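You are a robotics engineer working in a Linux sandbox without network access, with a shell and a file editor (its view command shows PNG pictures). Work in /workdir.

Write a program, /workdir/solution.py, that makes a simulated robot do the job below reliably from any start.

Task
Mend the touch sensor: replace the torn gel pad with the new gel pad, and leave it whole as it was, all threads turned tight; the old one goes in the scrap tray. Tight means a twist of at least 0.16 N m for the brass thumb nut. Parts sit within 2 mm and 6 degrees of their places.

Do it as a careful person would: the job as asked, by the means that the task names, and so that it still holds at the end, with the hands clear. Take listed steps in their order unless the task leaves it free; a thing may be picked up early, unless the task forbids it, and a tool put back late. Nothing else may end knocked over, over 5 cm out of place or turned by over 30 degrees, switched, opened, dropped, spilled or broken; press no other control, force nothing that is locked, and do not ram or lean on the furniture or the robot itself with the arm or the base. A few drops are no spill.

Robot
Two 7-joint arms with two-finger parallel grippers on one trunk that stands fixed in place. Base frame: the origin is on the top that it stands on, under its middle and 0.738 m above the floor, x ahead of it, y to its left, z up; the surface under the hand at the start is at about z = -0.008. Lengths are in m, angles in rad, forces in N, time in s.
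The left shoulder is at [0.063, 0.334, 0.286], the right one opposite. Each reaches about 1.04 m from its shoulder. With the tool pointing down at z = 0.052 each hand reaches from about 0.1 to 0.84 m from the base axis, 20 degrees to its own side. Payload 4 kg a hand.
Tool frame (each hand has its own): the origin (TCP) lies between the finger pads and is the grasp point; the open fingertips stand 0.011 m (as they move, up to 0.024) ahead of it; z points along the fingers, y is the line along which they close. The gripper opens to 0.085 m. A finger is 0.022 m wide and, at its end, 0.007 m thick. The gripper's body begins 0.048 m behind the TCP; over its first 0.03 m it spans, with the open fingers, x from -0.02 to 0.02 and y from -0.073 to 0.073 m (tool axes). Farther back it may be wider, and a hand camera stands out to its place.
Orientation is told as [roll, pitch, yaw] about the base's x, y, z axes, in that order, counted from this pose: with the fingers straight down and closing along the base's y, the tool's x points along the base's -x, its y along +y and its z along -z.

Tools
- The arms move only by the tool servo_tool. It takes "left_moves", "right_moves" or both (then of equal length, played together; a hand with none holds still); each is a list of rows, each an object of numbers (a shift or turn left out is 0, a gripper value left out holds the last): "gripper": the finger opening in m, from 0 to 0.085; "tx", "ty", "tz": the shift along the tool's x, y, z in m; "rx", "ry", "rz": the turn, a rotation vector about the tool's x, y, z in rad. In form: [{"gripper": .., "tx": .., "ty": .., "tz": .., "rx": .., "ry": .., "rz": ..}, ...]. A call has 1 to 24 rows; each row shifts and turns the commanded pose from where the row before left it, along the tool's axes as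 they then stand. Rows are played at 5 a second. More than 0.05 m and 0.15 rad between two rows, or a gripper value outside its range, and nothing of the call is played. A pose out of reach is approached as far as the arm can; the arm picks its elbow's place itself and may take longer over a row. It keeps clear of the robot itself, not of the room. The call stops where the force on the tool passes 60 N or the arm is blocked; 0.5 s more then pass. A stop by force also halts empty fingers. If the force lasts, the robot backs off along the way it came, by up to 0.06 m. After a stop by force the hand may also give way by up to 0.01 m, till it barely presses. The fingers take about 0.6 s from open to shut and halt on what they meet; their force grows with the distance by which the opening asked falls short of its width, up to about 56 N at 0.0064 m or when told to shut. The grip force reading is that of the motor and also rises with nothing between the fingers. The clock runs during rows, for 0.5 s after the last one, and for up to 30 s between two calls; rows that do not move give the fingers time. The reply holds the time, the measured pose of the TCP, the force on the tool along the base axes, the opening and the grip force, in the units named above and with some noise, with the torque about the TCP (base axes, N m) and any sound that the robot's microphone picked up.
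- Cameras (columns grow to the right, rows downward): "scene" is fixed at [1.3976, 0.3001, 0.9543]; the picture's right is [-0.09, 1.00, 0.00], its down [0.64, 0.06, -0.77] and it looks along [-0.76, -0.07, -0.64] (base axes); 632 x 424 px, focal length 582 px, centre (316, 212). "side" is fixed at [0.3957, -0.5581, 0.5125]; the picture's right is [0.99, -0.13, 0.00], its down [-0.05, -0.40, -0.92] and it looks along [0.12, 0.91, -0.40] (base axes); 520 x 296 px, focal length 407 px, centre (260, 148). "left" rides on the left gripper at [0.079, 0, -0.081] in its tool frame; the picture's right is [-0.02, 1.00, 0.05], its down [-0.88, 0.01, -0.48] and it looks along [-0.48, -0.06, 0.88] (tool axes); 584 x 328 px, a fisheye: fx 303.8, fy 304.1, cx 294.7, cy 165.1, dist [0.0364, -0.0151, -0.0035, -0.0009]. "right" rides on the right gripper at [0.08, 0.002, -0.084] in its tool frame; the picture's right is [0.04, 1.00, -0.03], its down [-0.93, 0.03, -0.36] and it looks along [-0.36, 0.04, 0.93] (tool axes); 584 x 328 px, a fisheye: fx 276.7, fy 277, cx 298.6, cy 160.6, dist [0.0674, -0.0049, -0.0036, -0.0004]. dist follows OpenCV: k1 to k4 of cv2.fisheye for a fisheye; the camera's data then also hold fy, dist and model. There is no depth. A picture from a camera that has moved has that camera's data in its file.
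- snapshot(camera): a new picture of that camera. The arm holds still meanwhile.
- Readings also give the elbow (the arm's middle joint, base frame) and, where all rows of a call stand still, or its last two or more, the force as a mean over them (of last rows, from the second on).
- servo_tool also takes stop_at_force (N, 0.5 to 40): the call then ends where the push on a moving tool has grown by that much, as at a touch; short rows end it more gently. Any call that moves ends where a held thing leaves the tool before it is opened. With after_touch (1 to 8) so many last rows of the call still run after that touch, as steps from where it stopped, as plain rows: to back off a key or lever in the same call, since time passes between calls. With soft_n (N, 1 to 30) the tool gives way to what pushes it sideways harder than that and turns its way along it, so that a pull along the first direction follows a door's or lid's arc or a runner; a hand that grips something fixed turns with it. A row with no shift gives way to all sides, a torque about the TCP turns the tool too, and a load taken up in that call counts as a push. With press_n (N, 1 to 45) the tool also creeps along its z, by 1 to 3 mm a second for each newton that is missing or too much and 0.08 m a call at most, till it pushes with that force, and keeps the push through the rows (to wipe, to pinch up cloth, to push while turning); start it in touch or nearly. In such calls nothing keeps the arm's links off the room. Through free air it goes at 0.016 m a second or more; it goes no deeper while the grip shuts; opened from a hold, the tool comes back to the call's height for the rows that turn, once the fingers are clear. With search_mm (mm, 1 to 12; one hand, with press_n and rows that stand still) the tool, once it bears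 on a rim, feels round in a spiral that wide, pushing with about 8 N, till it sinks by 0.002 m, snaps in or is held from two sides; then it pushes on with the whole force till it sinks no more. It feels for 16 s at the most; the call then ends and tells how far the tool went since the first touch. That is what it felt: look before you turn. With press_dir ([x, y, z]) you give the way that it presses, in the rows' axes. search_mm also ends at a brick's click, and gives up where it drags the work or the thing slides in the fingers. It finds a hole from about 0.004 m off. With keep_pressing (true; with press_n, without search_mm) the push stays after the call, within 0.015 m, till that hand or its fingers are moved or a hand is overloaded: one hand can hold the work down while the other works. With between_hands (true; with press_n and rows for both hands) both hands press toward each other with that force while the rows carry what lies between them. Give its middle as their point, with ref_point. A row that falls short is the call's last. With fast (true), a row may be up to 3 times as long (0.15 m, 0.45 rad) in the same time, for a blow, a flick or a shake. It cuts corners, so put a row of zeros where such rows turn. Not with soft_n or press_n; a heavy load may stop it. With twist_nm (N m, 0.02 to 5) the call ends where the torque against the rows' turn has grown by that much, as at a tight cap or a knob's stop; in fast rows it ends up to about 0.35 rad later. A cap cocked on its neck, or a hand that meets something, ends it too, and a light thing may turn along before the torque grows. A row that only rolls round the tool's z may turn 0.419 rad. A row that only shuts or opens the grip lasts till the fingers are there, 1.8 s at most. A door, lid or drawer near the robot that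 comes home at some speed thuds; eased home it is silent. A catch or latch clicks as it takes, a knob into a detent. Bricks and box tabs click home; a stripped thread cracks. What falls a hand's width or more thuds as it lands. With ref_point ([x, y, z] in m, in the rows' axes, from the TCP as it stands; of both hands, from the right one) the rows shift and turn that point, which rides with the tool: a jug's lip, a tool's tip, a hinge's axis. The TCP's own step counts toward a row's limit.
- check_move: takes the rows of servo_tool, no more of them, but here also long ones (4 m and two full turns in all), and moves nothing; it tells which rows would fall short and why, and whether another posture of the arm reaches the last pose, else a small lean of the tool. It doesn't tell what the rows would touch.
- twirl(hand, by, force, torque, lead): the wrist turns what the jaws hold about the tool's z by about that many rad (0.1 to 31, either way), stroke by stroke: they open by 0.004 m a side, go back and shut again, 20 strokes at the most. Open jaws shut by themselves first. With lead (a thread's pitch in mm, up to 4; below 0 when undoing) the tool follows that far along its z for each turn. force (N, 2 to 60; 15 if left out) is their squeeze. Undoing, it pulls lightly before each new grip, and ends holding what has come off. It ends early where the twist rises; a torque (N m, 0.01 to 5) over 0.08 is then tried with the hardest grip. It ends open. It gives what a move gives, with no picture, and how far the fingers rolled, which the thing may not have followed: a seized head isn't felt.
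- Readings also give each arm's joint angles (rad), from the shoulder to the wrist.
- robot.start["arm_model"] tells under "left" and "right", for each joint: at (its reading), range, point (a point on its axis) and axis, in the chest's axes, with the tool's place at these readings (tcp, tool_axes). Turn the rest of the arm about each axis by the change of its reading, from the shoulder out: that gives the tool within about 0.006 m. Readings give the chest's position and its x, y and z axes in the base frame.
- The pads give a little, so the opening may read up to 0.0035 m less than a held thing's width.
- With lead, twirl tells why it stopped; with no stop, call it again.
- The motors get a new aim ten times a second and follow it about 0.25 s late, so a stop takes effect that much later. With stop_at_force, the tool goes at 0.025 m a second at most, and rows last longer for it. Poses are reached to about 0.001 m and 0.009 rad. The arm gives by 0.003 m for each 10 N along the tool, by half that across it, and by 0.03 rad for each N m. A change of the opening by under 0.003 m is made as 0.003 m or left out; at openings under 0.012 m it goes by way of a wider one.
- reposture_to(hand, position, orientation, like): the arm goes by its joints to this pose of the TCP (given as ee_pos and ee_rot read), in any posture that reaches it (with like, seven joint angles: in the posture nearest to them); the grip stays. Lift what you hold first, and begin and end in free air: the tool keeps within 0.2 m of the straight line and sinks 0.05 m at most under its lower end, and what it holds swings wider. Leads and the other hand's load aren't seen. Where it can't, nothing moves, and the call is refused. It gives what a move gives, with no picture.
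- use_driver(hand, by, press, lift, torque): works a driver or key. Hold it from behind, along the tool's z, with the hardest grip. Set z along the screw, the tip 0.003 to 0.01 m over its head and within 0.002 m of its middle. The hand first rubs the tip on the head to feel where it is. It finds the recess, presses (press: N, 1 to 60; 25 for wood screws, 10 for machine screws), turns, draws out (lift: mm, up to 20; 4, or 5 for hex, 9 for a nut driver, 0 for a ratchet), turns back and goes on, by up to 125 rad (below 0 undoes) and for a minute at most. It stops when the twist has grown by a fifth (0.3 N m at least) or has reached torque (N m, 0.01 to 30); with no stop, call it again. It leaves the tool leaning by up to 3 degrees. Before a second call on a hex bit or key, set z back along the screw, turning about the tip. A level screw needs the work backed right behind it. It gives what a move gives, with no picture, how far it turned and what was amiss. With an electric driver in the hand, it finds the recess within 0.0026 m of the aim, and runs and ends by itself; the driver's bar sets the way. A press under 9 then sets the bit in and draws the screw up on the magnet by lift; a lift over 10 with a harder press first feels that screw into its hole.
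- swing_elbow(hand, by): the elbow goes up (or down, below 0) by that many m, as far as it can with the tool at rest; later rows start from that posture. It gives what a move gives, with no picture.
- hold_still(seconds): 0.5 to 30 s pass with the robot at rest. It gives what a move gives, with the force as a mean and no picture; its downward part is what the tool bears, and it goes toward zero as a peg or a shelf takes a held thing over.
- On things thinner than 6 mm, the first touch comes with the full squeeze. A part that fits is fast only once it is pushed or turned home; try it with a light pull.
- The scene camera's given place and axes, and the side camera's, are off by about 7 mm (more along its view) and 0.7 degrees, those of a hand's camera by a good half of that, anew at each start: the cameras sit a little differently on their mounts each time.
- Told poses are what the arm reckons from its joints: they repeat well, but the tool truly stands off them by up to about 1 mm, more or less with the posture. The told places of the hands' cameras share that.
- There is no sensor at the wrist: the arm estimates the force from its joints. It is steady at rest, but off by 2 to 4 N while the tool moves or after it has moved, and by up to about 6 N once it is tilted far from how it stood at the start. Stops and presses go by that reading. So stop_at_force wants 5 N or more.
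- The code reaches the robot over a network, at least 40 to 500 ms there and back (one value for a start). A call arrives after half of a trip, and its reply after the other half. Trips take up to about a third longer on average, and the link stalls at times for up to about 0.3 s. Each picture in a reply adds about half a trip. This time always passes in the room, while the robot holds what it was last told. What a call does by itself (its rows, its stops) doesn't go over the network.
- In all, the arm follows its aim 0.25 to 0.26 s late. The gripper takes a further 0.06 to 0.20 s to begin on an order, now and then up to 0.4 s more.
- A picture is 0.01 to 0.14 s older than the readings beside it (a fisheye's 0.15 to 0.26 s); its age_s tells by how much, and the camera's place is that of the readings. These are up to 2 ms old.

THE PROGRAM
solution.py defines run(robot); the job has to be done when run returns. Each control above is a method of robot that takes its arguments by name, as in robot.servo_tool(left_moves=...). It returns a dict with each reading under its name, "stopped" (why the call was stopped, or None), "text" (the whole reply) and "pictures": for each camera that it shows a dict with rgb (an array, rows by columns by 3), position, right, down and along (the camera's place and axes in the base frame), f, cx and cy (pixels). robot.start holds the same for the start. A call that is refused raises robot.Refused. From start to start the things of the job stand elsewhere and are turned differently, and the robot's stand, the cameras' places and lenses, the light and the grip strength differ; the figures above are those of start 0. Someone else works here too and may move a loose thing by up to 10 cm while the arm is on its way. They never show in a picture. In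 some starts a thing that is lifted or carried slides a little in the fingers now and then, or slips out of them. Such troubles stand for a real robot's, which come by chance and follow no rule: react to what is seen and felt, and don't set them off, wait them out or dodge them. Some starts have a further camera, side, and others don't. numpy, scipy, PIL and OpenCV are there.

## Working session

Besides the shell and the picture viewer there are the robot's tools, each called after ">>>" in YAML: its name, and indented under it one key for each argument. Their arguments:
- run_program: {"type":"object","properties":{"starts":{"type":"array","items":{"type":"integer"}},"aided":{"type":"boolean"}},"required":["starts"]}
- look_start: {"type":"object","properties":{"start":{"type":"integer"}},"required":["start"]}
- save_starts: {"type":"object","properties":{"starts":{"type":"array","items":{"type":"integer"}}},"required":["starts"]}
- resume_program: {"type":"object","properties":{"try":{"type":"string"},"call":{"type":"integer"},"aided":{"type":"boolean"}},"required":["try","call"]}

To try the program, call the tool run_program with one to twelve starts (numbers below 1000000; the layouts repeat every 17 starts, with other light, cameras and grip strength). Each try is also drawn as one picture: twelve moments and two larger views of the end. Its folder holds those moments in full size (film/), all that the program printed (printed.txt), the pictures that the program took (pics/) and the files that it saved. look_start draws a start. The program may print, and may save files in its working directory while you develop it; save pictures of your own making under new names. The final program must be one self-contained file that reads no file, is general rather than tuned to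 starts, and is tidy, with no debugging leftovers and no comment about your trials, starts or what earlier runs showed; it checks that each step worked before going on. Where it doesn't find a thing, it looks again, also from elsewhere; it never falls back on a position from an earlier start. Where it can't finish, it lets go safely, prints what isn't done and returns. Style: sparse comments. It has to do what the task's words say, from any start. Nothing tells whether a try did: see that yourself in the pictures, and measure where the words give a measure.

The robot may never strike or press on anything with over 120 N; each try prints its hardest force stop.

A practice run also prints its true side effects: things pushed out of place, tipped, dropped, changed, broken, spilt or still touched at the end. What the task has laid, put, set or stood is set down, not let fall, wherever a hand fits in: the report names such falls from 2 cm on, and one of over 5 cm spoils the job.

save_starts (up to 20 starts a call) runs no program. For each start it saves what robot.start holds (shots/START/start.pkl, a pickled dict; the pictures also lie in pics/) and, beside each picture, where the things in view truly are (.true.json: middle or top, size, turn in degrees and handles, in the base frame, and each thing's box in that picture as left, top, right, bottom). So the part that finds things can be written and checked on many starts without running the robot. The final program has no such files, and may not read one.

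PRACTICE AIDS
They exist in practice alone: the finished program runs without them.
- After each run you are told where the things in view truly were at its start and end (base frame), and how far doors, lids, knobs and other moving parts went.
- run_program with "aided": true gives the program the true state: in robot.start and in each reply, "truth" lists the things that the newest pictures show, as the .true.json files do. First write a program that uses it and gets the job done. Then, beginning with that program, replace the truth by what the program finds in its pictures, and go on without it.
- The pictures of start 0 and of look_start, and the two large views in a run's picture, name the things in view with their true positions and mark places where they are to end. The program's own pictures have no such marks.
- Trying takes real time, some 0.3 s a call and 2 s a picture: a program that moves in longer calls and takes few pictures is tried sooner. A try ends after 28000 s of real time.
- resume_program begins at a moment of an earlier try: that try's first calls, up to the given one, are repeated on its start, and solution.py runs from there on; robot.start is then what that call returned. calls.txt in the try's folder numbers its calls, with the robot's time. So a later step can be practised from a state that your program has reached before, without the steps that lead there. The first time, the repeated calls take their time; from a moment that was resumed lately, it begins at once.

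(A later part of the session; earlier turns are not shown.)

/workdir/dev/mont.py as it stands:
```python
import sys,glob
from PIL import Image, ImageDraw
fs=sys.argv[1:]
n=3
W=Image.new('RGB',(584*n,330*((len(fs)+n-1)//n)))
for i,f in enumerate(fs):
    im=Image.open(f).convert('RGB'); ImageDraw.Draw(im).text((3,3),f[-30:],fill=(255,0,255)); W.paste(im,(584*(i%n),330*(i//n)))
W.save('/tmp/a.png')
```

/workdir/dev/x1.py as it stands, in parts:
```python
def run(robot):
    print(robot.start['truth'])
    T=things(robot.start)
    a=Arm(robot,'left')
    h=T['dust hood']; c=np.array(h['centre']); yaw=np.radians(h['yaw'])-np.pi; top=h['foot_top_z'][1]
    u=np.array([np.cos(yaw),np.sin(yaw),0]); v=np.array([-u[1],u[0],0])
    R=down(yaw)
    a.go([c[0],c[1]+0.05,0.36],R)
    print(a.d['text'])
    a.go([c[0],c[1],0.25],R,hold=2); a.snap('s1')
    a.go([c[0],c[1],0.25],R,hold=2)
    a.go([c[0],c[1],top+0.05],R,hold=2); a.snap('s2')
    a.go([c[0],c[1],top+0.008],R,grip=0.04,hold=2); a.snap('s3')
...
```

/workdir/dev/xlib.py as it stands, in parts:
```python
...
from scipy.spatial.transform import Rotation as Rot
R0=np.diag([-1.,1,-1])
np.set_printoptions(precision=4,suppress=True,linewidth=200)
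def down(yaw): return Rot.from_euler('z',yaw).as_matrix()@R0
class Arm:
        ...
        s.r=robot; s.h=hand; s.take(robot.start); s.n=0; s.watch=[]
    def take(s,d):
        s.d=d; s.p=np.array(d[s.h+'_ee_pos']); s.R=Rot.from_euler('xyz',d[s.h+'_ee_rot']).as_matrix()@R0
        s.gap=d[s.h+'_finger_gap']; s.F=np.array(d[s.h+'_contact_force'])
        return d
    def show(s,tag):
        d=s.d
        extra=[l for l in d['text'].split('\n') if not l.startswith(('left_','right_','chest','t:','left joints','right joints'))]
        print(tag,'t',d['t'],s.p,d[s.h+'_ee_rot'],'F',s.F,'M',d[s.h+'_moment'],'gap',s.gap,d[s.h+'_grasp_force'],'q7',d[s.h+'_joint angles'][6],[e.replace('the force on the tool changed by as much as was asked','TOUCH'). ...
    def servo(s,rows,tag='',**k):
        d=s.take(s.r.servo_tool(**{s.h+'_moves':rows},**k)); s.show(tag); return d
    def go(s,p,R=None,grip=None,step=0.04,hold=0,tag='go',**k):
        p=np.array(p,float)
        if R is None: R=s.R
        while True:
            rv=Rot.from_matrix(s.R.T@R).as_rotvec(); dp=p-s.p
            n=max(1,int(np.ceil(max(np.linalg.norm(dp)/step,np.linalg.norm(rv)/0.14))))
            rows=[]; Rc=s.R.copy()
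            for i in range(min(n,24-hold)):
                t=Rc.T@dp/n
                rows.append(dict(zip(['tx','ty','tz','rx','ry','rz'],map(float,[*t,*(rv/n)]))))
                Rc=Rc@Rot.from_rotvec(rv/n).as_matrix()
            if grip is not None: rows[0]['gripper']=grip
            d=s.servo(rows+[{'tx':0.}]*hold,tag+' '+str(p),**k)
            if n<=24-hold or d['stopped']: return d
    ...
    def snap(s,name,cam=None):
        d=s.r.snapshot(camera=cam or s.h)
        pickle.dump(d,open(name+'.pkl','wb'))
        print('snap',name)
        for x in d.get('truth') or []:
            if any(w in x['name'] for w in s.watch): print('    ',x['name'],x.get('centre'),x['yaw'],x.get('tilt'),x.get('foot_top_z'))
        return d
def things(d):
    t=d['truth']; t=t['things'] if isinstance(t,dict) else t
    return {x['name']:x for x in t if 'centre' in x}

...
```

View /workdir/runs/004_start1/film.png

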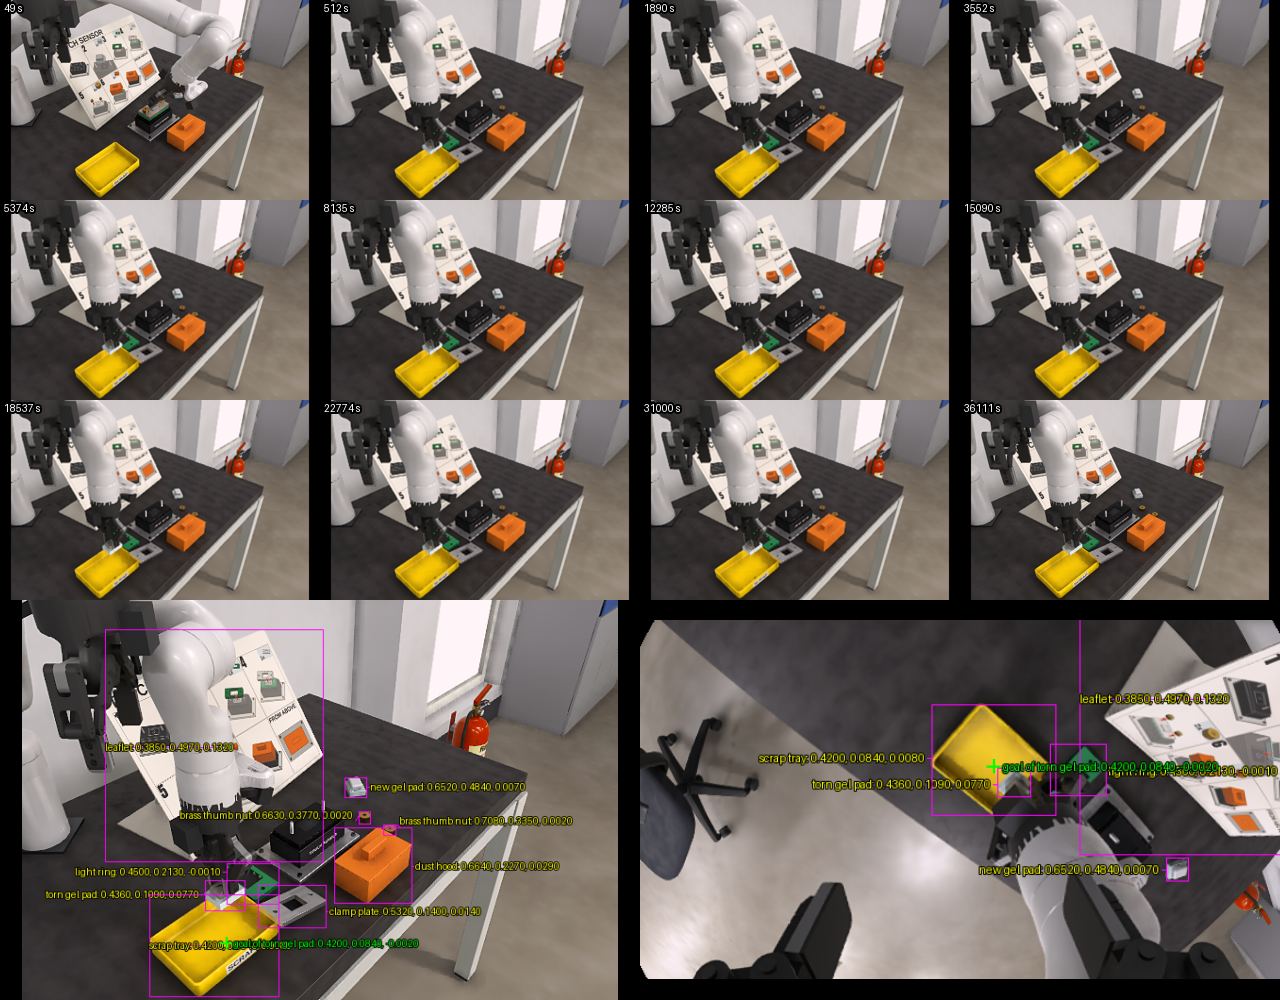

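```bash
cd /workdir; python - <<'EOF'
s=open('dev/xlib.py').read()
s=s.replace("while True:","for _ in range(4):")
s=s.replace("    def take(s,d):\n","    def take(s,d):\n        if time.time()-T0>LIMIT: raise RuntimeError('out of time')\n")
s=s.replace("R0=np.diag","T0=time.time(); LIMIT=900\nR0=np.diag",1)
open('dev/xlib.py','w').write(s)
EOF
cat > dev/x4.py <<'EOF'
def chk(a,path):
    rows=[]; p=a.p; R=a.R
    for q,Q in path:
        rows.append(dict(zip(['tx','ty','tz','rx','ry','rz'],map(float,[*(R.T@(np.array(q)-p)),*Rot.from_matrix(R.T@Q).as_rotvec()])))); p=np.array(q); R=Q
    t=time.time()
    try: d=a.r.check_move(**{a.h+'_moves':rows})
    except a.r.Refused as e: d={'refused':str(e)}
    return d,time.time()-t
def run(robot):
    print('wall',time.time())
    T=things(robot.start)
    a=Arm(robot,'left'); b=Arm(robot,'right')
    b.go([0.25,-0.6,0.4],down(-1.2))
    h=T['dust hood']; c=np.array(h['centre']); c[2]=0; Z=np.array([0,0,1.])
    try:
        d=robot.reposture_to(hand='left',position=[0.33,0.1,0.33],orientation=[0,0,np.pi]); a.take(d); a.show('rep'); print(d['left_joint angles'])
    except robot.Refused as e: print('refused',e)
    print('wall',time.time())
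    a.snap('a0')
    yaw=np.radians(h['yaw'])
    g=np.array(T['new gel pad']['centre']); g[2]=0; gy=np.radians(T['new gel pad']['yaw'])
    for nm,q,y0,z in (('hood',c,yaw,0.08),('pad',g,gy,0.025)):
        for k in range(8):
            y=y0+k*np.pi/4
            print(nm,round(np.degrees(y)%360),chk(a,[(a.p,down(y)),(q+0.2*Z,down(y)),(q+z*Z,down(y))]))
    a.go([0.2,0.05,0.3],down(np.pi),hold=1); a.snap('a1')
    a.go([0.25,-0.1,0.3],down(np.pi*0.8)@Rot.from_euler('y',-0.4).as_matrix(),hold=1); a.snap('a2')
    a.go([0.25,0.15,0.3],down(np.pi*1.2)@Rot.from_euler('y',-0.6).as_matrix(),hold=1); a.snap('a3')
    a.go([0.3,0.05,0.25],down(np.pi),hold=1); a.snap('a4','side'); a.snap('a5','scene')
    if h['yaw']>100:
        for i in range(3): a.servo([{'tx':0.}],'still')
        for i in range(5): a.servo([{'tx':0.0003}],'x+0.3')
        for i in range(5): a.servo([{'tx':-0.0003}],'x-0.3')
        for i in range(4): a.servo([{'ty':0.001}],'y+1')
        for i in range(4): a.servo([{'rz':0.004}],'rz')
        for i in range(4): a.servo([{'tz':0.001}]*5,'z5')
        for i in range(4): a.servo([{'tz':0.02*(-1)**i}],'z20')
        for i in range(2): a.servo([{'tx':0.}],'still')
    else:
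        t=time.time()
        a.servo([{'rz':0.4}]*5,'spin'); print(a.d['left_joint angles'])
        a.servo([{'rz':-0.4}]*12,'spin'); print(a.d['left_joint angles'])
        a.servo([{'rz':0.4}]*12,'spin',fast=True); print(a.d['left_joint angles'])
        a.servo([{'rz':-0.4}]*6,'spin',twist_nm=0.3); print(a.d['left_joint angles'])
        a.servo([{'gripper':0.03}],'grip')
        a.servo([{'gripper':0.02}],'grip')
        print('real',time.time()-t)
    print('wall',time.time())
    print('.'*3000)
EOF
cat dev/xlib.py dev/x4.py > solution.py
```

```text
(no output)
```

>>> run_program:
  starts: [2,15]
  aided: true

```text
start 2: the program ran to its end; ended at 58 s after 59 calls; force stops 0; side effects: none; picture: runs/005_start2/film.png
truly, at the start (base frame, m): new gel pad middle [0.054, 0.07, 0.01], turned -155.0 degrees; dust hood middle [0.162, -0.005, 0.079], turned 130.0 degrees; scrap tray top [0.271, -0.175, 0.001], turned 157.0 degrees; scrap tray middle [0.271, -0.175, 0.011], turned 157.0 degrees
truly, at the end (base frame, m): new gel pad middle [0.054, 0.07, 0.01], turned -155.0 degrees; dust hood middle [0.162, -0.005, 0.079], turned 130.0 degrees; scrap tray top [0.271, -0.175, 0.001], turned 157.0 degrees; scrap tray middle [0.271, -0.175, 0.011], turned 157.0 degrees
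................................................................................................................................................................................................................................................................................................................................................................................................................................................................................................................................................................................................................................................................................................................................................................................................................................................................................................................................................................................................................................................................................................................................................................................................................................................................................................................................................................................................................................................................................................................................................................................................................................................................................................................................................................................................................................................................................................................................................................................................................................................................................................................................................................................................................................................................................................................................................................................................................................................................................................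...................................................................................................

start 15: the program ran to its end; ended at 47 s after 34 calls; force stops 0; side effects: none; picture: runs/005_start15/film.png
truly, at the start (base frame, m): new gel pad middle [0.107, 0.212, 0.004], turned -75.0 degrees; dust hood middle [0.144, 0.065, 0.077], turned 96.0 degrees; scrap tray top [0.216, -0.158, -0.005], turned 95.0 degrees; scrap tray middle [0.216, -0.158, 0.006], turned 95.0 degrees
truly, at the end (base frame, m): new gel pad middle [0.107, 0.212, 0.004], turned -75.0 degrees; dust hood middle [0.144, 0.065, 0.077], turned 96.0 degrees; scrap tray top [0.216, -0.158, -0.005], turned 95.0 degrees; scrap tray middle [0.216, -0.158, 0.006], turned 95.0 degrees
.........................................................................................................................................................................................................................................................................................................................................................................................................................................................................................................................................................................................................................................................................................................................................................................................................................................................................................................................................................................................................................................................................................................................................................................................................................................................................................................................................................................................................................................................................................................................................................................................................................................................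..........................................................................................................................................................................................................................................................................................................................................................................................................................................................................................................................................................................................................................................................................................................................................................................................................................................................................................................................................
```

```bash
cd /workdir/runs; ls; for d in *_start2 *_start15; do grep -v "^\.\.\." $d/printed.txt | cut -c1-420; done
```

```text
002_start1
003_start1
004_start1
005_start15
005_start2
wall 1799127313.6518576
go [ 0.25 -0.6   0.4 ] t 3.8 [ 0.2509 -0.5994  0.4006] [-0.002, 0.002, -1.204] F [-0.2  2.   0.3] M [-0.15, 0.09, 0.03] gap 0.0853 0.1 q7 2.883 []
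rep t 13.8 [0.3305 0.0998 0.3303] [-0.004, 0.002, 3.14] F [ 1.1 -1.6  2.6] M [0.22, 0.17, -0.1] gap 0.0853 0.0 q7 -0.668 []
[0.935, 0.11, 0.262, 1.67, -0.026, 1.367, -0.668]
wall 1799127323.8022833
snap a0
hood 130 ({'stopped': None, 'text': 'every row is in reach', 'every row is in reach': '', 'truth': [{'name': 'new gel pad', 'centre': [0.054, 0.07, 0.01], 'size': [0.044, 0.034, 0.024], 'yaw': -155.0, 'tilt': 0, 'foot_top_z': [-0.002, 0.022]}, {'name': 'dust hood', 'centre': [0.162, -0.005, 0.079], 'size': [0.119, 0.071, 0.068], 'yaw': 130.0, 'tilt': 0, 'foot_top_z': [0.045, 0.113]}, {'name': 'scrap tray', 'top': [0.
hood 175 ({'stopped': None, 'text': 'every row is in reach', 'every row is in reach': '', 'truth': [{'name': 'new gel pad', 'centre': [0.054, 0.07, 0.01], 'size': [0.044, 0.034, 0.024], 'yaw': -155.0, 'tilt': 0, 'foot_top_z': [-0.002, 0.022]}, {'name': 'dust hood', 'centre': [0.162, -0.005, 0.079], 'size': [0.119, 0.071, 0.068], 'yaw': 130.0, 'tilt': 0, 'foot_top_z': [0.045, 0.113]}, {'name': 'scrap tray', 'top': [0.
hood 220 ({'stopped': None, 'text': 'every row is in reach', 'every row is in reach': '', 'truth': [{'name': 'new gel pad', 'centre': [0.054, 0.07, 0.01], 'size': [0.044, 0.034, 0.024], 'yaw': -155.0, 'tilt': 0, 'foot_top_z': [-0.002, 0.022]}, {'name': 'dust hood', 'centre': [0.162, -0.005, 0.079], 'size': [0.119, 0.071, 0.068], 'yaw': 130.0, 'tilt': 0, 'foot_top_z': [0.045, 0.113]}, {'name': 'scrap tray', 'top': [0.
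hood 265 ({'stopped': None, 'text': 'every row is in reach', 'every row is in reach': '', 'truth': [{'name': 'new gel pad', 'centre': [0.054, 0.07, 0.01], 'size': [0.044, 0.034, 0.024], 'yaw': -155.0, 'tilt': 0, 'foot_top_z': [-0.002, 0.022]}, {'name': 'dust hood', 'centre': [0.162, -0.005, 0.079], 'size': [0.119, 0.071, 0.068], 'yaw': 130.0, 'tilt': 0, 'foot_top_z': [0.045, 0.113]}, {'name': 'scrap tray', 'top': [0.
hood 310 ({'stopped': None, 'text': 'every row is in reach', 'every row is in reach': '', 'truth': [{'name': 'new gel pad', 'centre': [0.054, 0.07, 0.01], 'size': [0.044, 0.034, 0.024], 'yaw': -155.0, 'tilt': 0, 'foot_top_z': [-0.002, 0.022]}, {'name': 'dust hood', 'centre': [0.162, -0.005, 0.079], 'size': [0.119, 0.071, 0.068], 'yaw': 130.0, 'tilt': 0, 'foot_top_z': [0.045, 0.113]}, {'name': 'scrap tray', 'top': [0.
hood 355 ({'stopped': None, 'text': "left hand would fall short: row 2, 3 (row 2: the arm would meet the robot's body; short by 0.138 m and 0.0 rad; another posture of the arm reaches the last pose)", 'left hand would fall short': "row 2, 3 (row 2: the arm would meet the robot's body; short by 0.138 m and 0.0 rad; another posture of the arm reaches the last pose)", 'truth': [{'name': 'new gel pad', 'centre': [0.054, 
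hood 40 ({'stopped': None, 'text': 'every row is in reach', 'every row is in reach': '', 'truth': [{'name': 'new gel pad', 'centre': [0.054, 0.07, 0.01], 'size': [0.044, 0.034, 0.024], 'yaw': -155.0, 'tilt': 0, 'foot_top_z': [-0.002, 0.022]}, {'name': 'dust hood', 'centre': [0.162, -0.005, 0.079], 'size': [0.119, 0.071, 0.068], 'yaw': 130.0, 'tilt': 0, 'foot_top_z': [0.045, 0.113]}, {'name': 'scrap tray', 'top': [0.2
hood 85 ({'stopped': None, 'text': 'every row is in reach', 'every row is in reach': '', 'truth': [{'name': 'new gel pad', 'centre': [0.054, 0.07, 0.01], 'size': [0.044, 0.034, 0.024], 'yaw': -155.0, 'tilt': 0, 'foot_top_z': [-0.002, 0.022]}, {'name': 'dust hood', 'centre': [0.162, -0.005, 0.079], 'size': [0.119, 0.071, 0.068], 'yaw': 130.0, 'tilt': 0, 'foot_top_z': [0.045, 0.113]}, {'name': 'scrap tray', 'top': [0.2
pad 205 ({'stopped': None, 'text': 'every row is in reach', 'every row is in reach': '', 'truth': [{'name': 'new gel pad', 'centre': [0.054, 0.07, 0.01], 'size': [0.044, 0.034, 0.024], 'yaw': -155.0, 'tilt': 0, 'foot_top_z': [-0.002, 0.022]}, {'name': 'dust hood', 'centre': [0.162, -0.005, 0.079], 'size': [0.119, 0.071, 0.068], 'yaw': 130.0, 'tilt': 0, 'foot_top_z': [0.045, 0.113]}, {'name': 'scrap tray', 'top': [0.2
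pad 250 ({'stopped': None, 'text': 'every row is in reach', 'every row is in reach': '', 'truth': [{'name': 'new gel pad', 'centre': [0.054, 0.07, 0.01], 'size': [0.044, 0.034, 0.024], 'yaw': -155.0, 'tilt': 0, 'foot_top_z': [-0.002, 0.022]}, {'name': 'dust hood', 'centre': [0.162, -0.005, 0.079], 'size': [0.119, 0.071, 0.068], 'yaw': 130.0, 'tilt': 0, 'foot_top_z': [0.045, 0.113]}, {'name': 'scrap tray', 'top': [0.2
pad 295 ({'stopped': None, 'text': "left hand would fall short: row 3 (row 3: the arm would meet the robot's body; short by 0.036 m and 0.0 rad; no clear posture reaches the last pose from here)", 'left hand would fall short': "row 3 (row 3: the arm would meet the robot's body; short by 0.036 m and 0.0 rad; no clear posture reaches the last pose from here)", 'truth': [{'name': 'new gel pad', 'centre': [0.054, 0.07, 0
pad 340 ({'stopped': None, 'text': "left hand would fall short: row 3 (row 3: the arm would meet the robot's body; short by 0.066 m and 0.0 rad; no clear posture reaches the last pose from here)", 'left hand would fall short': "row 3 (row 3: the arm would meet the robot's body; short by 0.066 m and 0.0 rad; no clear posture reaches the last pose from here)", 'truth': [{'name': 'new gel pad', 'centre': [0.054, 0.07, 0
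pad 25 ({'stopped': None, 'text': "left hand would fall short: row 3 (row 3: the arm would meet the robot's body; short by 0.119 m and 0.0 rad; no clear posture reaches the last pose from here; it does with the tool turned by [-0.105, 0.244, 0.0] rad about the base axes)", 'left hand would fall short': "row 3 (row 3: the arm would meet the robot's body; short by 0.119 m and 0.0 rad; no clear posture reaches the last 
pad 70 ({'stopped': None, 'text': "left hand would fall short: row 3 (row 3: the arm would meet the robot's body; short by 0.012 m and 0.0 rad; no clear posture reaches the last pose from here; it does with the tool turned by [-0.105, 0.244, 0.0] rad about the base axes)", 'left hand would fall short': "row 3 (row 3: the arm would meet the robot's body; short by 0.012 m and 0.0 rad; no clear posture reaches the last 
pad 115 ({'stopped': None, 'text': "left hand would fall short: row 3 (row 3: the arm would meet the robot's body; short by 0.036 m and 0.0 rad; no clear posture reaches the last pose from here)", 'left hand would fall short': "row 3 (row 3: the arm would meet the robot's body; short by 0.036 m and 0.0 rad; no clear posture reaches the last pose from here)", 'truth': [{'name': 'new gel pad', 'centre': [0.054, 0.07, 0
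pad 160 ({'stopped': None, 'text': "left hand would fall short: row 3 (row 3: the arm would meet the robot's body; short by 0.067 m and 0.0 rad; no clear posture reaches the last pose from here)", 'left hand would fall short': "row 3 (row 3: the arm would meet the robot's body; short by 0.067 m and 0.0 rad; no clear posture reaches the last pose from here)", 'truth': [{'name': 'new gel pad', 'centre': [0.054, 0.07, 0
go [0.2  0.05 0.3 ] t 18.7 [0.1992 0.0498 0.3001] [0.0, -0.004, 3.14] F [ 2.  -1.3 -0.1] M [0.23, 0.21, -0.13] gap 0.0853 0.0 q7 -1.1 []
snap a1
go [ 0.25 -0.1   0.3 ] t 21.1 [ 0.2506 -0.0997  0.3002] [0.002, -0.4, 2.516] F [ 0.7 -0.8  0. ] M [-0.04, 0.24, -0.02] gap 0.0853 0.1 q7 -0.435 []
snap a2
go [0.25 0.15 0.3 ] t 24.3 [0.2506 0.1505 0.2999] [0.007, -0.604, -2.515] F [-0.4 -0.6  0.7] M [-0.17, -0.27, 0.06] gap 0.0853 0.1 q7 -0.672 []
snap a3
go [0.3  0.05 0.25] t 26.8 [0.2993 0.0497 0.2493] [-0.003, 0.005, 3.14] F [ 1.3 -1.6  2.7] M [0.22, 0.24, -0.04] gap 0.0853 0.1 q7 -0.85 []
snap a4
snap a5
still t 28.3 [0.2994 0.05   0.2494] [-0.003, 0.004, 3.14] F [ 1.4 -1.7  2.8] M [0.23, 0.25, -0.04] gap 0.0853 0.2 q7 -0.848 []
still t 29.2 [0.2994 0.05   0.2494] [-0.003, 0.004, 3.14] F [ 1.5 -1.6  2.8] M [0.23, 0.27, -0.03] gap 0.0853 0.1 q7 -0.848 []
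still t 30.1 [0.2994 0.05   0.2494] [-0.003, 0.004, 3.14] F [ 1.5 -1.5  2.7] M [0.21, 0.27, -0.04] gap 0.0853 0.1 q7 -0.848 []
x+0.3 t 30.9 [0.2994 0.05   0.2494] [-0.003, 0.004, 3.14] F [ 1.5 -1.7  2.8] M [0.23, 0.27, -0.04] gap 0.0853 0.0 q7 -0.848 []
x+0.3 t 31.8 [0.2994 0.05   0.2494] [-0.003, 0.004, 3.14] F [ 1.3 -1.4  2.7] M [0.2, 0.24, -0.04] gap 0.0853 0.1 q7 -0.848 []
x+0.3 t 32.7 [0.3008 0.0497 0.2493] [-0.003, 0.004, 3.142] F [ 1.2 -1.4  2. ] M [0.09, 0.19, 0.0] gap 0.0853 0.0 q7 -0.846 []
x+0.3 t 33.6 [0.3008 0.0497 0.2493] [-0.003, 0.004, 3.14] F [ 1.  -1.6  2.1] M [0.1, 0.18, 0.01] gap 0.0853 0.0 q7 -0.846 []
x+0.3 t 34.5 [0.3008 0.0497 0.2493] [-0.003, 0.004, 3.14] F [ 1.1 -1.6  2.1] M [0.09, 0.18, 0.0] gap 0.0853 0.0 q7 -0.846 []
x-0.3 t 35.4 [0.3008 0.0497 0.2493] [-0.003, 0.004, 3.142] F [ 1.2 -1.4  2. ] M [0.07, 0.19, 0.0] gap 0.0853 0.2 q7 -0.846 []
x-0.3 t 36.2 [0.3008 0.0497 0.2493] [-0.003, 0.004, 3.14] F [ 1.1 -1.4  2. ] M [0.07, 0.19, 0.0] gap 0.0853 0.0 q7 -0.846 []
x-0.3 t 37.1 [0.3008 0.0497 0.2493] [-0.003, 0.004, 3.142] F [ 1.2 -1.4  2.1] M [0.07, 0.19, -0.01] gap 0.0853 0.1 q7 -0.846 []
x-0.3 t 38.0 [0.2997 0.0492 0.2491] [-0.003, 0.004, 3.14] F [ 0.8 -1.6  2.4] M [0.15, 0.24, 0.03] gap 0.0853 0.1 q7 -0.85 []
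x-0.3 t 38.9 [0.2994 0.0499 0.2492] [-0.003, 0.005, 3.142] F [ 0.5 -2.   2.1] M [0.22, 0.09, -0.02] gap 0.0853 0.0 q7 -0.848 []
y+1 t 39.8 [0.2997 0.0493 0.2491] [-0.003, 0.004, 3.14] F [ 0.6 -1.8  1.5] M [0.08, 0.11, -0.08] gap 0.0853 0.0 q7 -0.85 []
y+1 t 40.7 [0.2996 0.0479 0.2492] [-0.003, 0.004, 3.14] F [ 1.1 -1.5  1.1] M [0.12, 0.14, -0.03] gap 0.0853 0.0 q7 -0.853 []
y+1 t 41.6 [0.3    0.0468 0.2488] [-0.003, 0.004, 3.14] F [ 0.4 -1.2  1. ] M [0.11, 0.08, -0.11] gap 0.0853 0.0 q7 -0.853 []
y+1 t 42.5 [0.2999 0.0457 0.2491] [-0.003, 0.004, 3.14] F [ 0.4 -0.4  0.7] M [-0.06, 0.07, -0.02] gap 0.0853 0.0 q7 -0.857 []
rz t 43.3 [0.2998 0.0458 0.2496] [-0.004, 0.005, 3.131] F [ 0.3 -0.3  0.6] M [-0.07, 0.09, 0.01] gap 0.0853 0.0 q7 -0.848 []
rz t 44.2 [0.2997 0.0459 0.2493] [-0.004, 0.003, 3.131] F [ 0.2 -0.3  0.9] M [-0.09, 0.05, 0.03] gap 0.0853 0.1 q7 -0.848 []
rz t 45.1 [0.2997 0.0459 0.2493] [-0.003, 0.003, 3.123] F [0.3 0.1 1.2] M [-0.1, 0.07, -0.01] gap 0.0853 0.0 q7 -0.84 []
rz t 46.0 [0.2997 0.0459 0.2493] [-0.003, 0.003, 3.123] F [0.3 0.1 1.1] M [-0.09, 0.07, -0.02] gap 0.0853 0.1 q7 -0.84 []
z5 t 47.7 [0.3    0.0454 0.2442] [-0.003, 0.003, 3.123] F [0.2 0.6 2.3] M [-0.2, -0.01, -0.01] gap 0.0853 0.1 q7 -0.84 []
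z5 t 49.4 [0.2997 0.0457 0.2398] [-0.003, 0.003, 3.123] F [0.9 0.  1.4] M [-0.01, 0.09, 0.01] gap 0.0853 0.0 q7 -0.84 []
z5 t 51.0 [0.2998 0.0457 0.2345] [-0.003, 0.003, 3.123] F [-0.9  0.5  0.7] M [-0.18, -0.12, 0.04] gap 0.0853 0.2 q7 -0.84 []
z5 t 52.7 [0.2997 0.0457 0.2297] [-0.003, 0.003, 3.123] F [0.1 0.4 0.3] M [-0.19, -0.04, 0.25] gap 0.0853 0.0 q7 -0.838 []
z20 t 53.6 [0.2993 0.0463 0.2088] [-0.003, 0.003, 3.124] F [ 1.  -0.2 -0.6] M [-0.08, 0.06, 0.11] gap 0.0853 0.1 q7 -0.82 []
z20 t 54.5 [0.3    0.0461 0.23  ] [-0.002, 0.005, 3.123] F [ 1.  -0.8  0.1] M [0.07, 0.15, -0.15] gap 0.0853 0.0 q7 -0.826 []
z20 t 55.4 [0.2999 0.0462 0.2098] [-0.003, 0.003, 3.124] F [ 2.3 -0.7  0.8] M [-0.06, 0.3, 0.02] gap 0.0853 0.1 q7 -0.822 []
z20 t 56.3 [0.2997 0.0465 0.2297] [-0.002, 0.005, 3.123] F [ 2.  -1.3  0.2] M [0.11, 0.26, -0.18] gap 0.0853 0.1 q7 -0.826 []
still t 57.2 [0.2997 0.0464 0.2292] [-0.003, 0.003, 3.123] F [ 2.  -1.4  0.2] M [0.13, 0.27, -0.2] gap 0.0853 0.1 q7 -0.826 []
still t 58.1 [0.2997 0.0464 0.2292] [-0.003, 0.003, 3.123] F [ 2.  -1.4  0.1] M [0.13, 0.27, -0.2] gap 0.0853 0.0 q7 -0.826 []
wall 1799127368.9958022
wall 1799127315.037304
go [ 0.25 -0.6   0.4 ] t 3.8 [ 0.2501 -0.6     0.4007] [0.002, 0.004, -1.195] F [1.1 0.5 1.6] M [-0.13, 0.13, -0.03] gap 0.0853 0.2 q7 2.951 []
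rep t 14.1 [0.3304 0.1001 0.3297] [0.0, 0.004, 3.138] F [ 0.8 -0.5  0.7] M [0.14, 0.13, -0.16] gap 0.0853 0.0 q7 -0.653 []
[1.018, 0.106, 0.356, 1.679, -0.035, 1.36, -0.653]
wall 1799127326.8815928
snap a0
hood 96 ({'stopped': None, 'text': 'every row is in reach', 'every row is in reach': '', 'truth': [{'name': 'new gel pad', 'centre': [0.107, 0.212, 0.004], 'size': [0.046, 0.036, 0.025], 'yaw': -75.0, 'tilt': 0, 'foot_top_z': [-0.009, 0.017]}, {'name': 'dust hood', 'centre': [0.144, 0.065, 0.077], 'size': [0.124, 0.074, 0.071], 'yaw': 96.0, 'tilt': 0, 'foot_top_z': [0.041, 0.112]}, {'name': 'scrap tray', 'top': [0.21
hood 141 ({'stopped': None, 'text': 'every row is in reach', 'every row is in reach': '', 'truth': [{'name': 'new gel pad', 'centre': [0.107, 0.212, 0.004], 'size': [0.046, 0.036, 0.025], 'yaw': -75.0, 'tilt': 0, 'foot_top_z': [-0.009, 0.017]}, {'name': 'dust hood', 'centre': [0.144, 0.065, 0.077], 'size': [0.124, 0.074, 0.071], 'yaw': 96.0, 'tilt': 0, 'foot_top_z': [0.041, 0.112]}, {'name': 'scrap tray', 'top': [0.2
hood 186 ({'stopped': None, 'text': 'every row is in reach', 'every row is in reach': '', 'truth': [{'name': 'new gel pad', 'centre': [0.107, 0.212, 0.004], 'size': [0.046, 0.036, 0.025], 'yaw': -75.0, 'tilt': 0, 'foot_top_z': [-0.009, 0.017]}, {'name': 'dust hood', 'centre': [0.144, 0.065, 0.077], 'size': [0.124, 0.074, 0.071], 'yaw': 96.0, 'tilt': 0, 'foot_top_z': [0.041, 0.112]}, {'name': 'scrap tray', 'top': [0.2
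hood 231 ({'stopped': None, 'text': 'every row is in reach', 'every row is in reach': '', 'truth': [{'name': 'new gel pad', 'centre': [0.107, 0.212, 0.004], 'size': [0.046, 0.036, 0.025], 'yaw': -75.0, 'tilt': 0, 'foot_top_z': [-0.009, 0.017]}, {'name': 'dust hood', 'centre': [0.144, 0.065, 0.077], 'size': [0.124, 0.074, 0.071], 'yaw': 96.0, 'tilt': 0, 'foot_top_z': [0.041, 0.112]}, {'name': 'scrap tray', 'top': [0.2
hood 276 ({'stopped': None, 'text': 'every row is in reach', 'every row is in reach': '', 'truth': [{'name': 'new gel pad', 'centre': [0.107, 0.212, 0.004], 'size': [0.046, 0.036, 0.025], 'yaw': -75.0, 'tilt': 0, 'foot_top_z': [-0.009, 0.017]}, {'name': 'dust hood', 'centre': [0.144, 0.065, 0.077], 'size': [0.124, 0.074, 0.071], 'yaw': 96.0, 'tilt': 0, 'foot_top_z': [0.041, 0.112]}, {'name': 'scrap tray', 'top': [0.2
hood 321 ({'stopped': None, 'text': 'every row is in reach', 'every row is in reach': '', 'truth': [{'name': 'new gel pad', 'centre': [0.107, 0.212, 0.004], 'size': [0.046, 0.036, 0.025], 'yaw': -75.0, 'tilt': 0, 'foot_top_z': [-0.009, 0.017]}, {'name': 'dust hood', 'centre': [0.144, 0.065, 0.077], 'size': [0.124, 0.074, 0.071], 'yaw': 96.0, 'tilt': 0, 'foot_top_z': [0.041, 0.112]}, {'name': 'scrap tray', 'top': [0.2
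hood 6 ({'stopped': None, 'text': 'every row is in reach', 'every row is in reach': '', 'truth': [{'name': 'new gel pad', 'centre': [0.107, 0.212, 0.004], 'size': [0.046, 0.036, 0.025], 'yaw': -75.0, 'tilt': 0, 'foot_top_z': [-0.009, 0.017]}, {'name': 'dust hood', 'centre': [0.144, 0.065, 0.077], 'size': [0.124, 0.074, 0.071], 'yaw': 96.0, 'tilt': 0, 'foot_top_z': [0.041, 0.112]}, {'name': 'scrap tray', 'top': [0.216
hood 51 ({'stopped': None, 'text': 'every row is in reach', 'every row is in reach': '', 'truth': [{'name': 'new gel pad', 'centre': [0.107, 0.212, 0.004], 'size': [0.046, 0.036, 0.025], 'yaw': -75.0, 'tilt': 0, 'foot_top_z': [-0.009, 0.017]}, {'name': 'dust hood', 'centre': [0.144, 0.065, 0.077], 'size': [0.124, 0.074, 0.071], 'yaw': 96.0, 'tilt': 0, 'foot_top_z': [0.041, 0.112]}, {'name': 'scrap tray', 'top': [0.21
pad 285 ({'stopped': None, 'text': "left hand would fall short: row 2, 3 (row 2: the arm would meet the robot's body; short by 0.021 m and 0.0 rad; no clear posture reaches the last pose from here; it does with the tool turned by [0.262, 0.454, 0.0] rad about the base axes)", 'left hand would fall short': "row 2, 3 (row 2: the arm would meet the robot's body; short by 0.021 m and 0.0 rad; no clear posture reaches the
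pad 330 ({'stopped': None, 'text': "left hand would fall short: row 2, 3 (row 2: the arm would meet the robot's body; short by 0.069 m and 0.0 rad; no clear posture reaches the last pose from here; it does with the tool turned by [0.262, 0.454, 0.0] rad about the base axes)", 'left hand would fall short': "row 2, 3 (row 2: the arm would meet the robot's body; short by 0.069 m and 0.0 rad; no clear posture reaches the
pad 15 ({'stopped': None, 'text': 'left hand would fall short: row 3 (row 3: joint 4 at its end (1 is at the shoulder); short by 0.159 m and 0.0 rad; no clear posture reaches the last pose from here; it does with the tool turned by [0.262, 0.454, 0.0] rad about the base axes)', 'left hand would fall short': 'row 3 (row 3: joint 4 at its end (1 is at the shoulder); short by 0.159 m and 0.0 rad; no clear posture reache
pad 60 ({'stopped': None, 'text': 'left hand would fall short: row 3 (row 3: joint 4 at its end (1 is at the shoulder); short by 0.152 m and 0.0 rad; no clear posture reaches the last pose from here; it does with the tool turned by [0.262, 0.454, 0.0] rad about the base axes)', 'left hand would fall short': 'row 3 (row 3: joint 4 at its end (1 is at the shoulder); short by 0.152 m and 0.0 rad; no clear posture reache
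pad 105 ({'stopped': None, 'text': 'left hand would fall short: row 3 (row 3: joint 4 at its end (1 is at the shoulder); short by 0.152 m and 0.0 rad; no clear posture reaches the last pose from here; it does with the tool turned by [0.262, 0.454, 0.0] rad about the base axes)', 'left hand would fall short': 'row 3 (row 3: joint 4 at its end (1 is at the shoulder); short by 0.152 m and 0.0 rad; no clear posture reach
pad 150 ({'stopped': None, 'text': 'left hand would fall short: row 3 (row 3: joint 4 at its end (1 is at the shoulder); short by 0.152 m and 0.0 rad; no clear posture reaches the last pose from here; it does with the tool turned by [0.454, -0.262, 0.0] rad about the base axes)', 'left hand would fall short': 'row 3 (row 3: joint 4 at its end (1 is at the shoulder); short by 0.152 m and 0.0 rad; no clear posture reac
pad 195 ({'stopped': None, 'text': 'left hand would fall short: row 3 (row 3: joint 4 at its end (1 is at the shoulder); short by 0.159 m and 0.0 rad; no clear posture reaches the last pose from here; it does with the tool turned by [0.506, 0.14, 0.0] rad about the base axes)', 'left hand would fall short': 'row 3 (row 3: joint 4 at its end (1 is at the shoulder); short by 0.159 m and 0.0 rad; no clear posture reache
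pad 240 ({'stopped': None, 'text': 'left hand would fall short: row 3 (row 3: joint 4 at its end (1 is at the shoulder); short by 0.152 m and 0.0 rad; no clear posture reaches the last pose from here; it does with the tool turned by [0.262, 0.454, 0.0] rad about the base axes)', 'left hand would fall short': 'row 3 (row 3: joint 4 at its end (1 is at the shoulder); short by 0.152 m and 0.0 rad; no clear posture reach
go [0.2  0.05 0.3 ] t 20.4 [0.1995 0.0493 0.3008] [0.004, -0.002, 3.14] F [ 1.9  1.2 -1.7] M [-0.04, 0.36, -0.04] gap 0.0853 0.1 q7 -1.094 []
snap a1
go [ 0.25 -0.1   0.3 ] t 23.0 [ 0.2508 -0.0994  0.2992] [0.0, -0.405, 2.515] F [ 0.8 -0.2 -0.5] M [0.12, 0.02, -0.14] gap 0.0853 0.0 q7 -0.436 []
snap a2
go [0.25 0.15 0.3 ] t 26.4 [0.249  0.1496 0.3006] [0.002, -0.602, -2.513] F [ 0.1 -0.9  0.9] M [0.17, -0.09, -0.23] gap 0.0853 0.1 q7 -0.682 []
snap a3
go [0.3  0.05 0.25] t 29.1 [0.3005 0.0497 0.2492] [-0.004, 0.005, -3.14] F [2.1 0.6 0.2] M [0.09, 0.36, -0.12] gap 0.0853 0.1 q7 -0.852 []
snap a4
snap a5
spin t 32.2 [0.3006 0.0508 0.2494] [-0.007, -0.004, 1.141] F [ 2.2  0.5 -0.6] M [-0.03, 0.34, -0.13] gap 0.0853 0.0 q7 0.522 []
[-0.049, 0.555, -1.375, 1.798, 0.578, 1.276, 0.522]
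spin t 36.7 [0.3009 0.0502 0.2499] [0.003, -0.002, -0.332] F [ 0.3 -0.2 -0.7] M [-0.02, 0.1, -0.14] gap 0.0853 0.1 q7 -2.621 []
[1.812, 0.934, 1.922, 1.847, -0.859, 1.672, -2.621]
spin t 41.2 [0.3015 0.0504 0.2492] [-0.003, -0.002, 1.142] F [ 0.3 -0.1  0.2] M [0.07, 0.09, -0.19] gap 0.0853 0.1 q7 0.4 []
[-0.068, 0.668, -1.515, 1.794, 0.689, 1.361, 0.4]
spin t 43.8 [0.3005 0.0502 0.2496] [-0.002, 0.005, -2.739] F [ 1.4 -0.9  1.4] M [0.18, 0.26, -0.16] gap 0.0853 0.2 q7 -1.206 []
[1.059, 0.206, 0.239, 1.826, -0.049, 1.117, -1.206]
grip t 45.4 [0.3005 0.0502 0.2496] [-0.002, 0.005, -2.739] F [ 1.3 -0.9  1.4] M [0.16, 0.26, -0.13] gap 0.0304 0.0 q7 -1.208 []
grip t 46.5 [0.3005 0.0502 0.2496] [-0.002, 0.005, -2.739] F [ 1.1 -1.1  1.5] M [0.2, 0.23, -0.14] gap 0.0203 0.1 q7 -1.208 []
real 13.441568374633789
wall 1799127361.1010268
```

>>> save_starts:
  starts: [17,18,19,28,32,36,45,49,53,66,70,83,20,26,33,100003,555555,999999]

```text
shots/17: start.pkl, pics/000_scene.true.json, pics/000_right.true.json, pics/000_left.true.json, pics/000_side.true.json
shots/18: start.pkl, pics/000_scene.true.json, pics/000_right.true.json, pics/000_left.true.json, pics/000_side.true.json
shots/19: start.pkl, pics/000_scene.true.json, pics/000_right.true.json, pics/000_left.true.json, pics/000_side.true.json
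shots/28: start.pkl, pics/000_scene.true.json, pics/000_right.true.json, pics/000_left.true.json, pics/000_side.true.json
shots/32: start.pkl, pics/000_scene.true.json, pics/000_right.true.json, pics/000_left.true.json, pics/000_side.true.json
shots/36: start.pkl, pics/000_scene.true.json, pics/000_right.true.json, pics/000_left.true.json, pics/000_side.true.json
shots/45: start.pkl, pics/000_scene.true.json, pics/000_right.true.json, pics/000_left.true.json, pics/000_side.true.json
shots/49: start.pkl, pics/000_scene.true.json, pics/000_right.true.json, pics/000_left.true.json, pics/000_side.true.json
shots/53: start.pkl, pics/000_scene.true.json, pics/000_right.true.json, pics/000_left.true.json, pics/000_side.true.json
shots/66: start.pkl, pics/000_scene.true.json, pics/000_right.true.json, pics/000_left.true.json, pics/000_side.true.json
shots/70: start.pkl, pics/000_scene.true.json, pics/000_right.true.json, pics/000_left.true.json, pics/000_side.true.json
shots/83: start.pkl, pics/000_scene.true.json, pics/000_right.true.json, pics/000_left.true.json, pics/000_side.true.json
shots/20: start.pkl, pics/000_scene.true.json, pics/000_right.true.json, pics/000_left.true.json, pics/000_side.true.json
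shots/26: start.pkl, pics/000_scene.true.json, pics/000_right.true.json, pics/000_left.true.json, pics/000_side.true.json
shots/33: start.pkl, pics/000_scene.true.json, pics/000_right.true.json, pics/000_left.true.json, pics/000_side.true.json
shots/100003: start.pkl, pics/000_scene.true.json, pics/000_right.true.json, pics/000_left.true.json, pics/000_side.true.json
shots/555555: start.pkl, pics/000_scene.true.json, pics/000_right.true.json, pics/000_left.true.json, pics/000_side.true.json
shots/999999: start.pkl, pics/000_scene.true.json, pics/000_right.true.json, pics/000_left.true.json, pics/000_side.true.json
```

```bash
cd /workdir; python -c "
import pickle, json, numpy as np, glob, os
for s in sorted(map(int,os.listdir('shots')),key=lambda s:(s%17,s)):
    T={}
    for f in glob.glob(f'shots/{s}/pics/*.true.json'):
        for t in json.load(open(f))['things']:
            if 'centre' in t: T[t['name']]=t
    if s%17 in (0,1,2,3,9,11,15,16,100003%17,555555%17,999999%17): print(s%17,s,os.path.exists(f'shots/{s}/pics/000_side.png'),' '.join(f\"{n[:4]} {T[n]['centre'][:2]} {T[n]['yaw']:.0f} {T[n]['size'][0]}\" for n in sorted(T)), T.get('new gel pad',{}).get('tilt'))
"; python dev/mont.py $(ls runs/005_start2/pics/*.png | tail -6) $(ls runs/005_start15/pics/*.png | tail -6)
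```

```text
0 0 True dust [0.498, 0.207] 40 0.119 leaf [0.444, 0.464] 38 0.407 new  [0.598, 0.289] -59 0.044 scra [0.275, 0.183] 34 0.154 0
0 17 True dust [0.498, 0.207] 40 0.119 leaf [0.444, 0.464] 38 0.407 new  [0.598, 0.289] -59 0.044 scra [0.275, 0.183] 34 0.154 0
1 1 True dust [0.554, 0.3] 48 0.122 leaf [0.385, 0.497] 57 0.435 new  [0.652, 0.484] 101 0.045 scra [0.421, 0.086] 47 0.151 0
1 18 True dust [0.554, 0.3] 48 0.122 leaf [0.385, 0.497] 57 0.435 new  [0.652, 0.484] 101 0.045 scra [0.421, 0.086] 47 0.151 0
2 2 True dust [0.162, -0.005] 130 0.119 new  [0.054, 0.07] -155 0.044 scra [0.271, -0.175] 157 0.154 0
2 19 True dust [0.162, -0.005] 130 0.119 new  [0.054, 0.07] -155 0.044 scra [0.271, -0.175] 157 0.154 0
2 36 True dust [0.162, -0.005] 130 0.119 new  [0.054, 0.07] -155 0.044 scra [0.271, -0.175] 157 0.154 0
2 53 True dust [0.162, -0.005] 130 0.119 new  [0.054, 0.07] -155 0.044 scra [0.271, -0.175] 157 0.154 0
2 70 True dust [0.162, -0.005] 130 0.119 new  [0.054, 0.07] -155 0.044 scra [0.271, -0.175] 157 0.154 0
3 3 True dust [0.59, 0.299] 41 0.111 leaf [0.419, 0.45] 41 0.438 new  [0.745, 0.341] 66 0.041 scra [0.405, 0.148] 48 0.159 0
3 20 True dust [0.59, 0.299] 41 0.111 leaf [0.419, 0.45] 41 0.438 new  [0.745, 0.341] 66 0.041 scra [0.405, 0.148] 48 0.159 0
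8 8 True dust [0.547, 0.422] 51 0.115 leaf [0.264, 0.556] 44 0.454 new  [0.727, 0.504] -15 0.043 scra [0.492, 0.221] 50 0.151 0
8 999999 True dust [0.547, 0.422] 51 0.115 leaf [0.264, 0.556] 44 0.454 new  [0.727, 0.504] -15 0.043 scra [0.492, 0.221] 50 0.151 0
9 9 True dust [0.651, 0.345] 41 0.112 leaf [0.432, 0.485] 30 0.427 new  [0.776, 0.507] -173 0.042 scra [0.501, 0.148] 18 0.147 0
9 26 True dust [0.651, 0.345] 41 0.112 leaf [0.432, 0.485] 30 0.427 new  [0.776, 0.507] -173 0.042 scra [0.501, 0.148] 18 0.147 0
9 100003 True dust [0.651, 0.345] 41 0.112 leaf [0.432, 0.485] 30 0.427 new  [0.776, 0.507] -173 0.042 scra [0.501, 0.148] 18 0.147 0
11 11 True dust [0.336, -0.449] -46 0.114 leaf [0.546, -0.274] -56 0.396 new  [0.274, -0.577] 60 0.042 scra [0.196, -0.259] -70 0.16 0
11 28 True dust [0.336, -0.449] -46 0.114 leaf [0.546, -0.274] -56 0.396 new  [0.274, -0.577] 60 0.042 0
11 45 True dust [0.336, -0.449] -46 0.114 leaf [0.546, -0.274] -56 0.396 new  [0.274, -0.577] 60 0.042 scra [0.196, -0.259] -70 0.16 0
12 12 True dust [0.597, 0.287] 40 0.128 leaf [0.373, 0.511] 31 0.439 new  [0.594, 0.458] -108 0.047 scra [0.436, 0.18] 52 0.157 0
12 555555 True dust [0.597, 0.287] 40 0.128 leaf [0.373, 0.511] 31 0.439 new  [0.594, 0.457] -108 0.047 scra [0.436, 0.18] 52 0.157 0
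15 15 True dust [0.144, 0.065] 96 0.124 new  [0.107, 0.212] -75 0.046 scra [0.216, -0.158] 95 0.15 0
15 32 True dust [0.144, 0.065] 96 0.124 new  [0.107, 0.212] -75 0.046 scra [0.216, -0.158] 95 0.15 0
15 49 True dust [0.144, 0.065] 96 0.124 new  [0.107, 0.212] -75 0.046 scra [0.216, -0.158] 95 0.15 0
15 66 True dust [0.144, 0.065] 96 0.124 new  [0.107, 0.212] -75 0.046 scra [0.216, -0.158] 95 0.15 0
15 83 True dust [0.144, 0.065] 96 0.124 new  [0.107, 0.212] -75 0.046 scra [0.216, -0.158] 95 0.15 0
16 16 True dust [0.615, 0.3] 42 0.114 leaf [0.403, 0.456] 58 0.423 new  [0.666, 0.185] -118 0.042 scra [0.473, 0.06] -2 0.139 0
16 33 True dust [0.615, 0.3] 42 0.114 leaf [0.403, 0.456] 58 0.423 new  [0.666, 0.185] -118 0.042 scra [0.473, 0.06] -2 0.139 0
```

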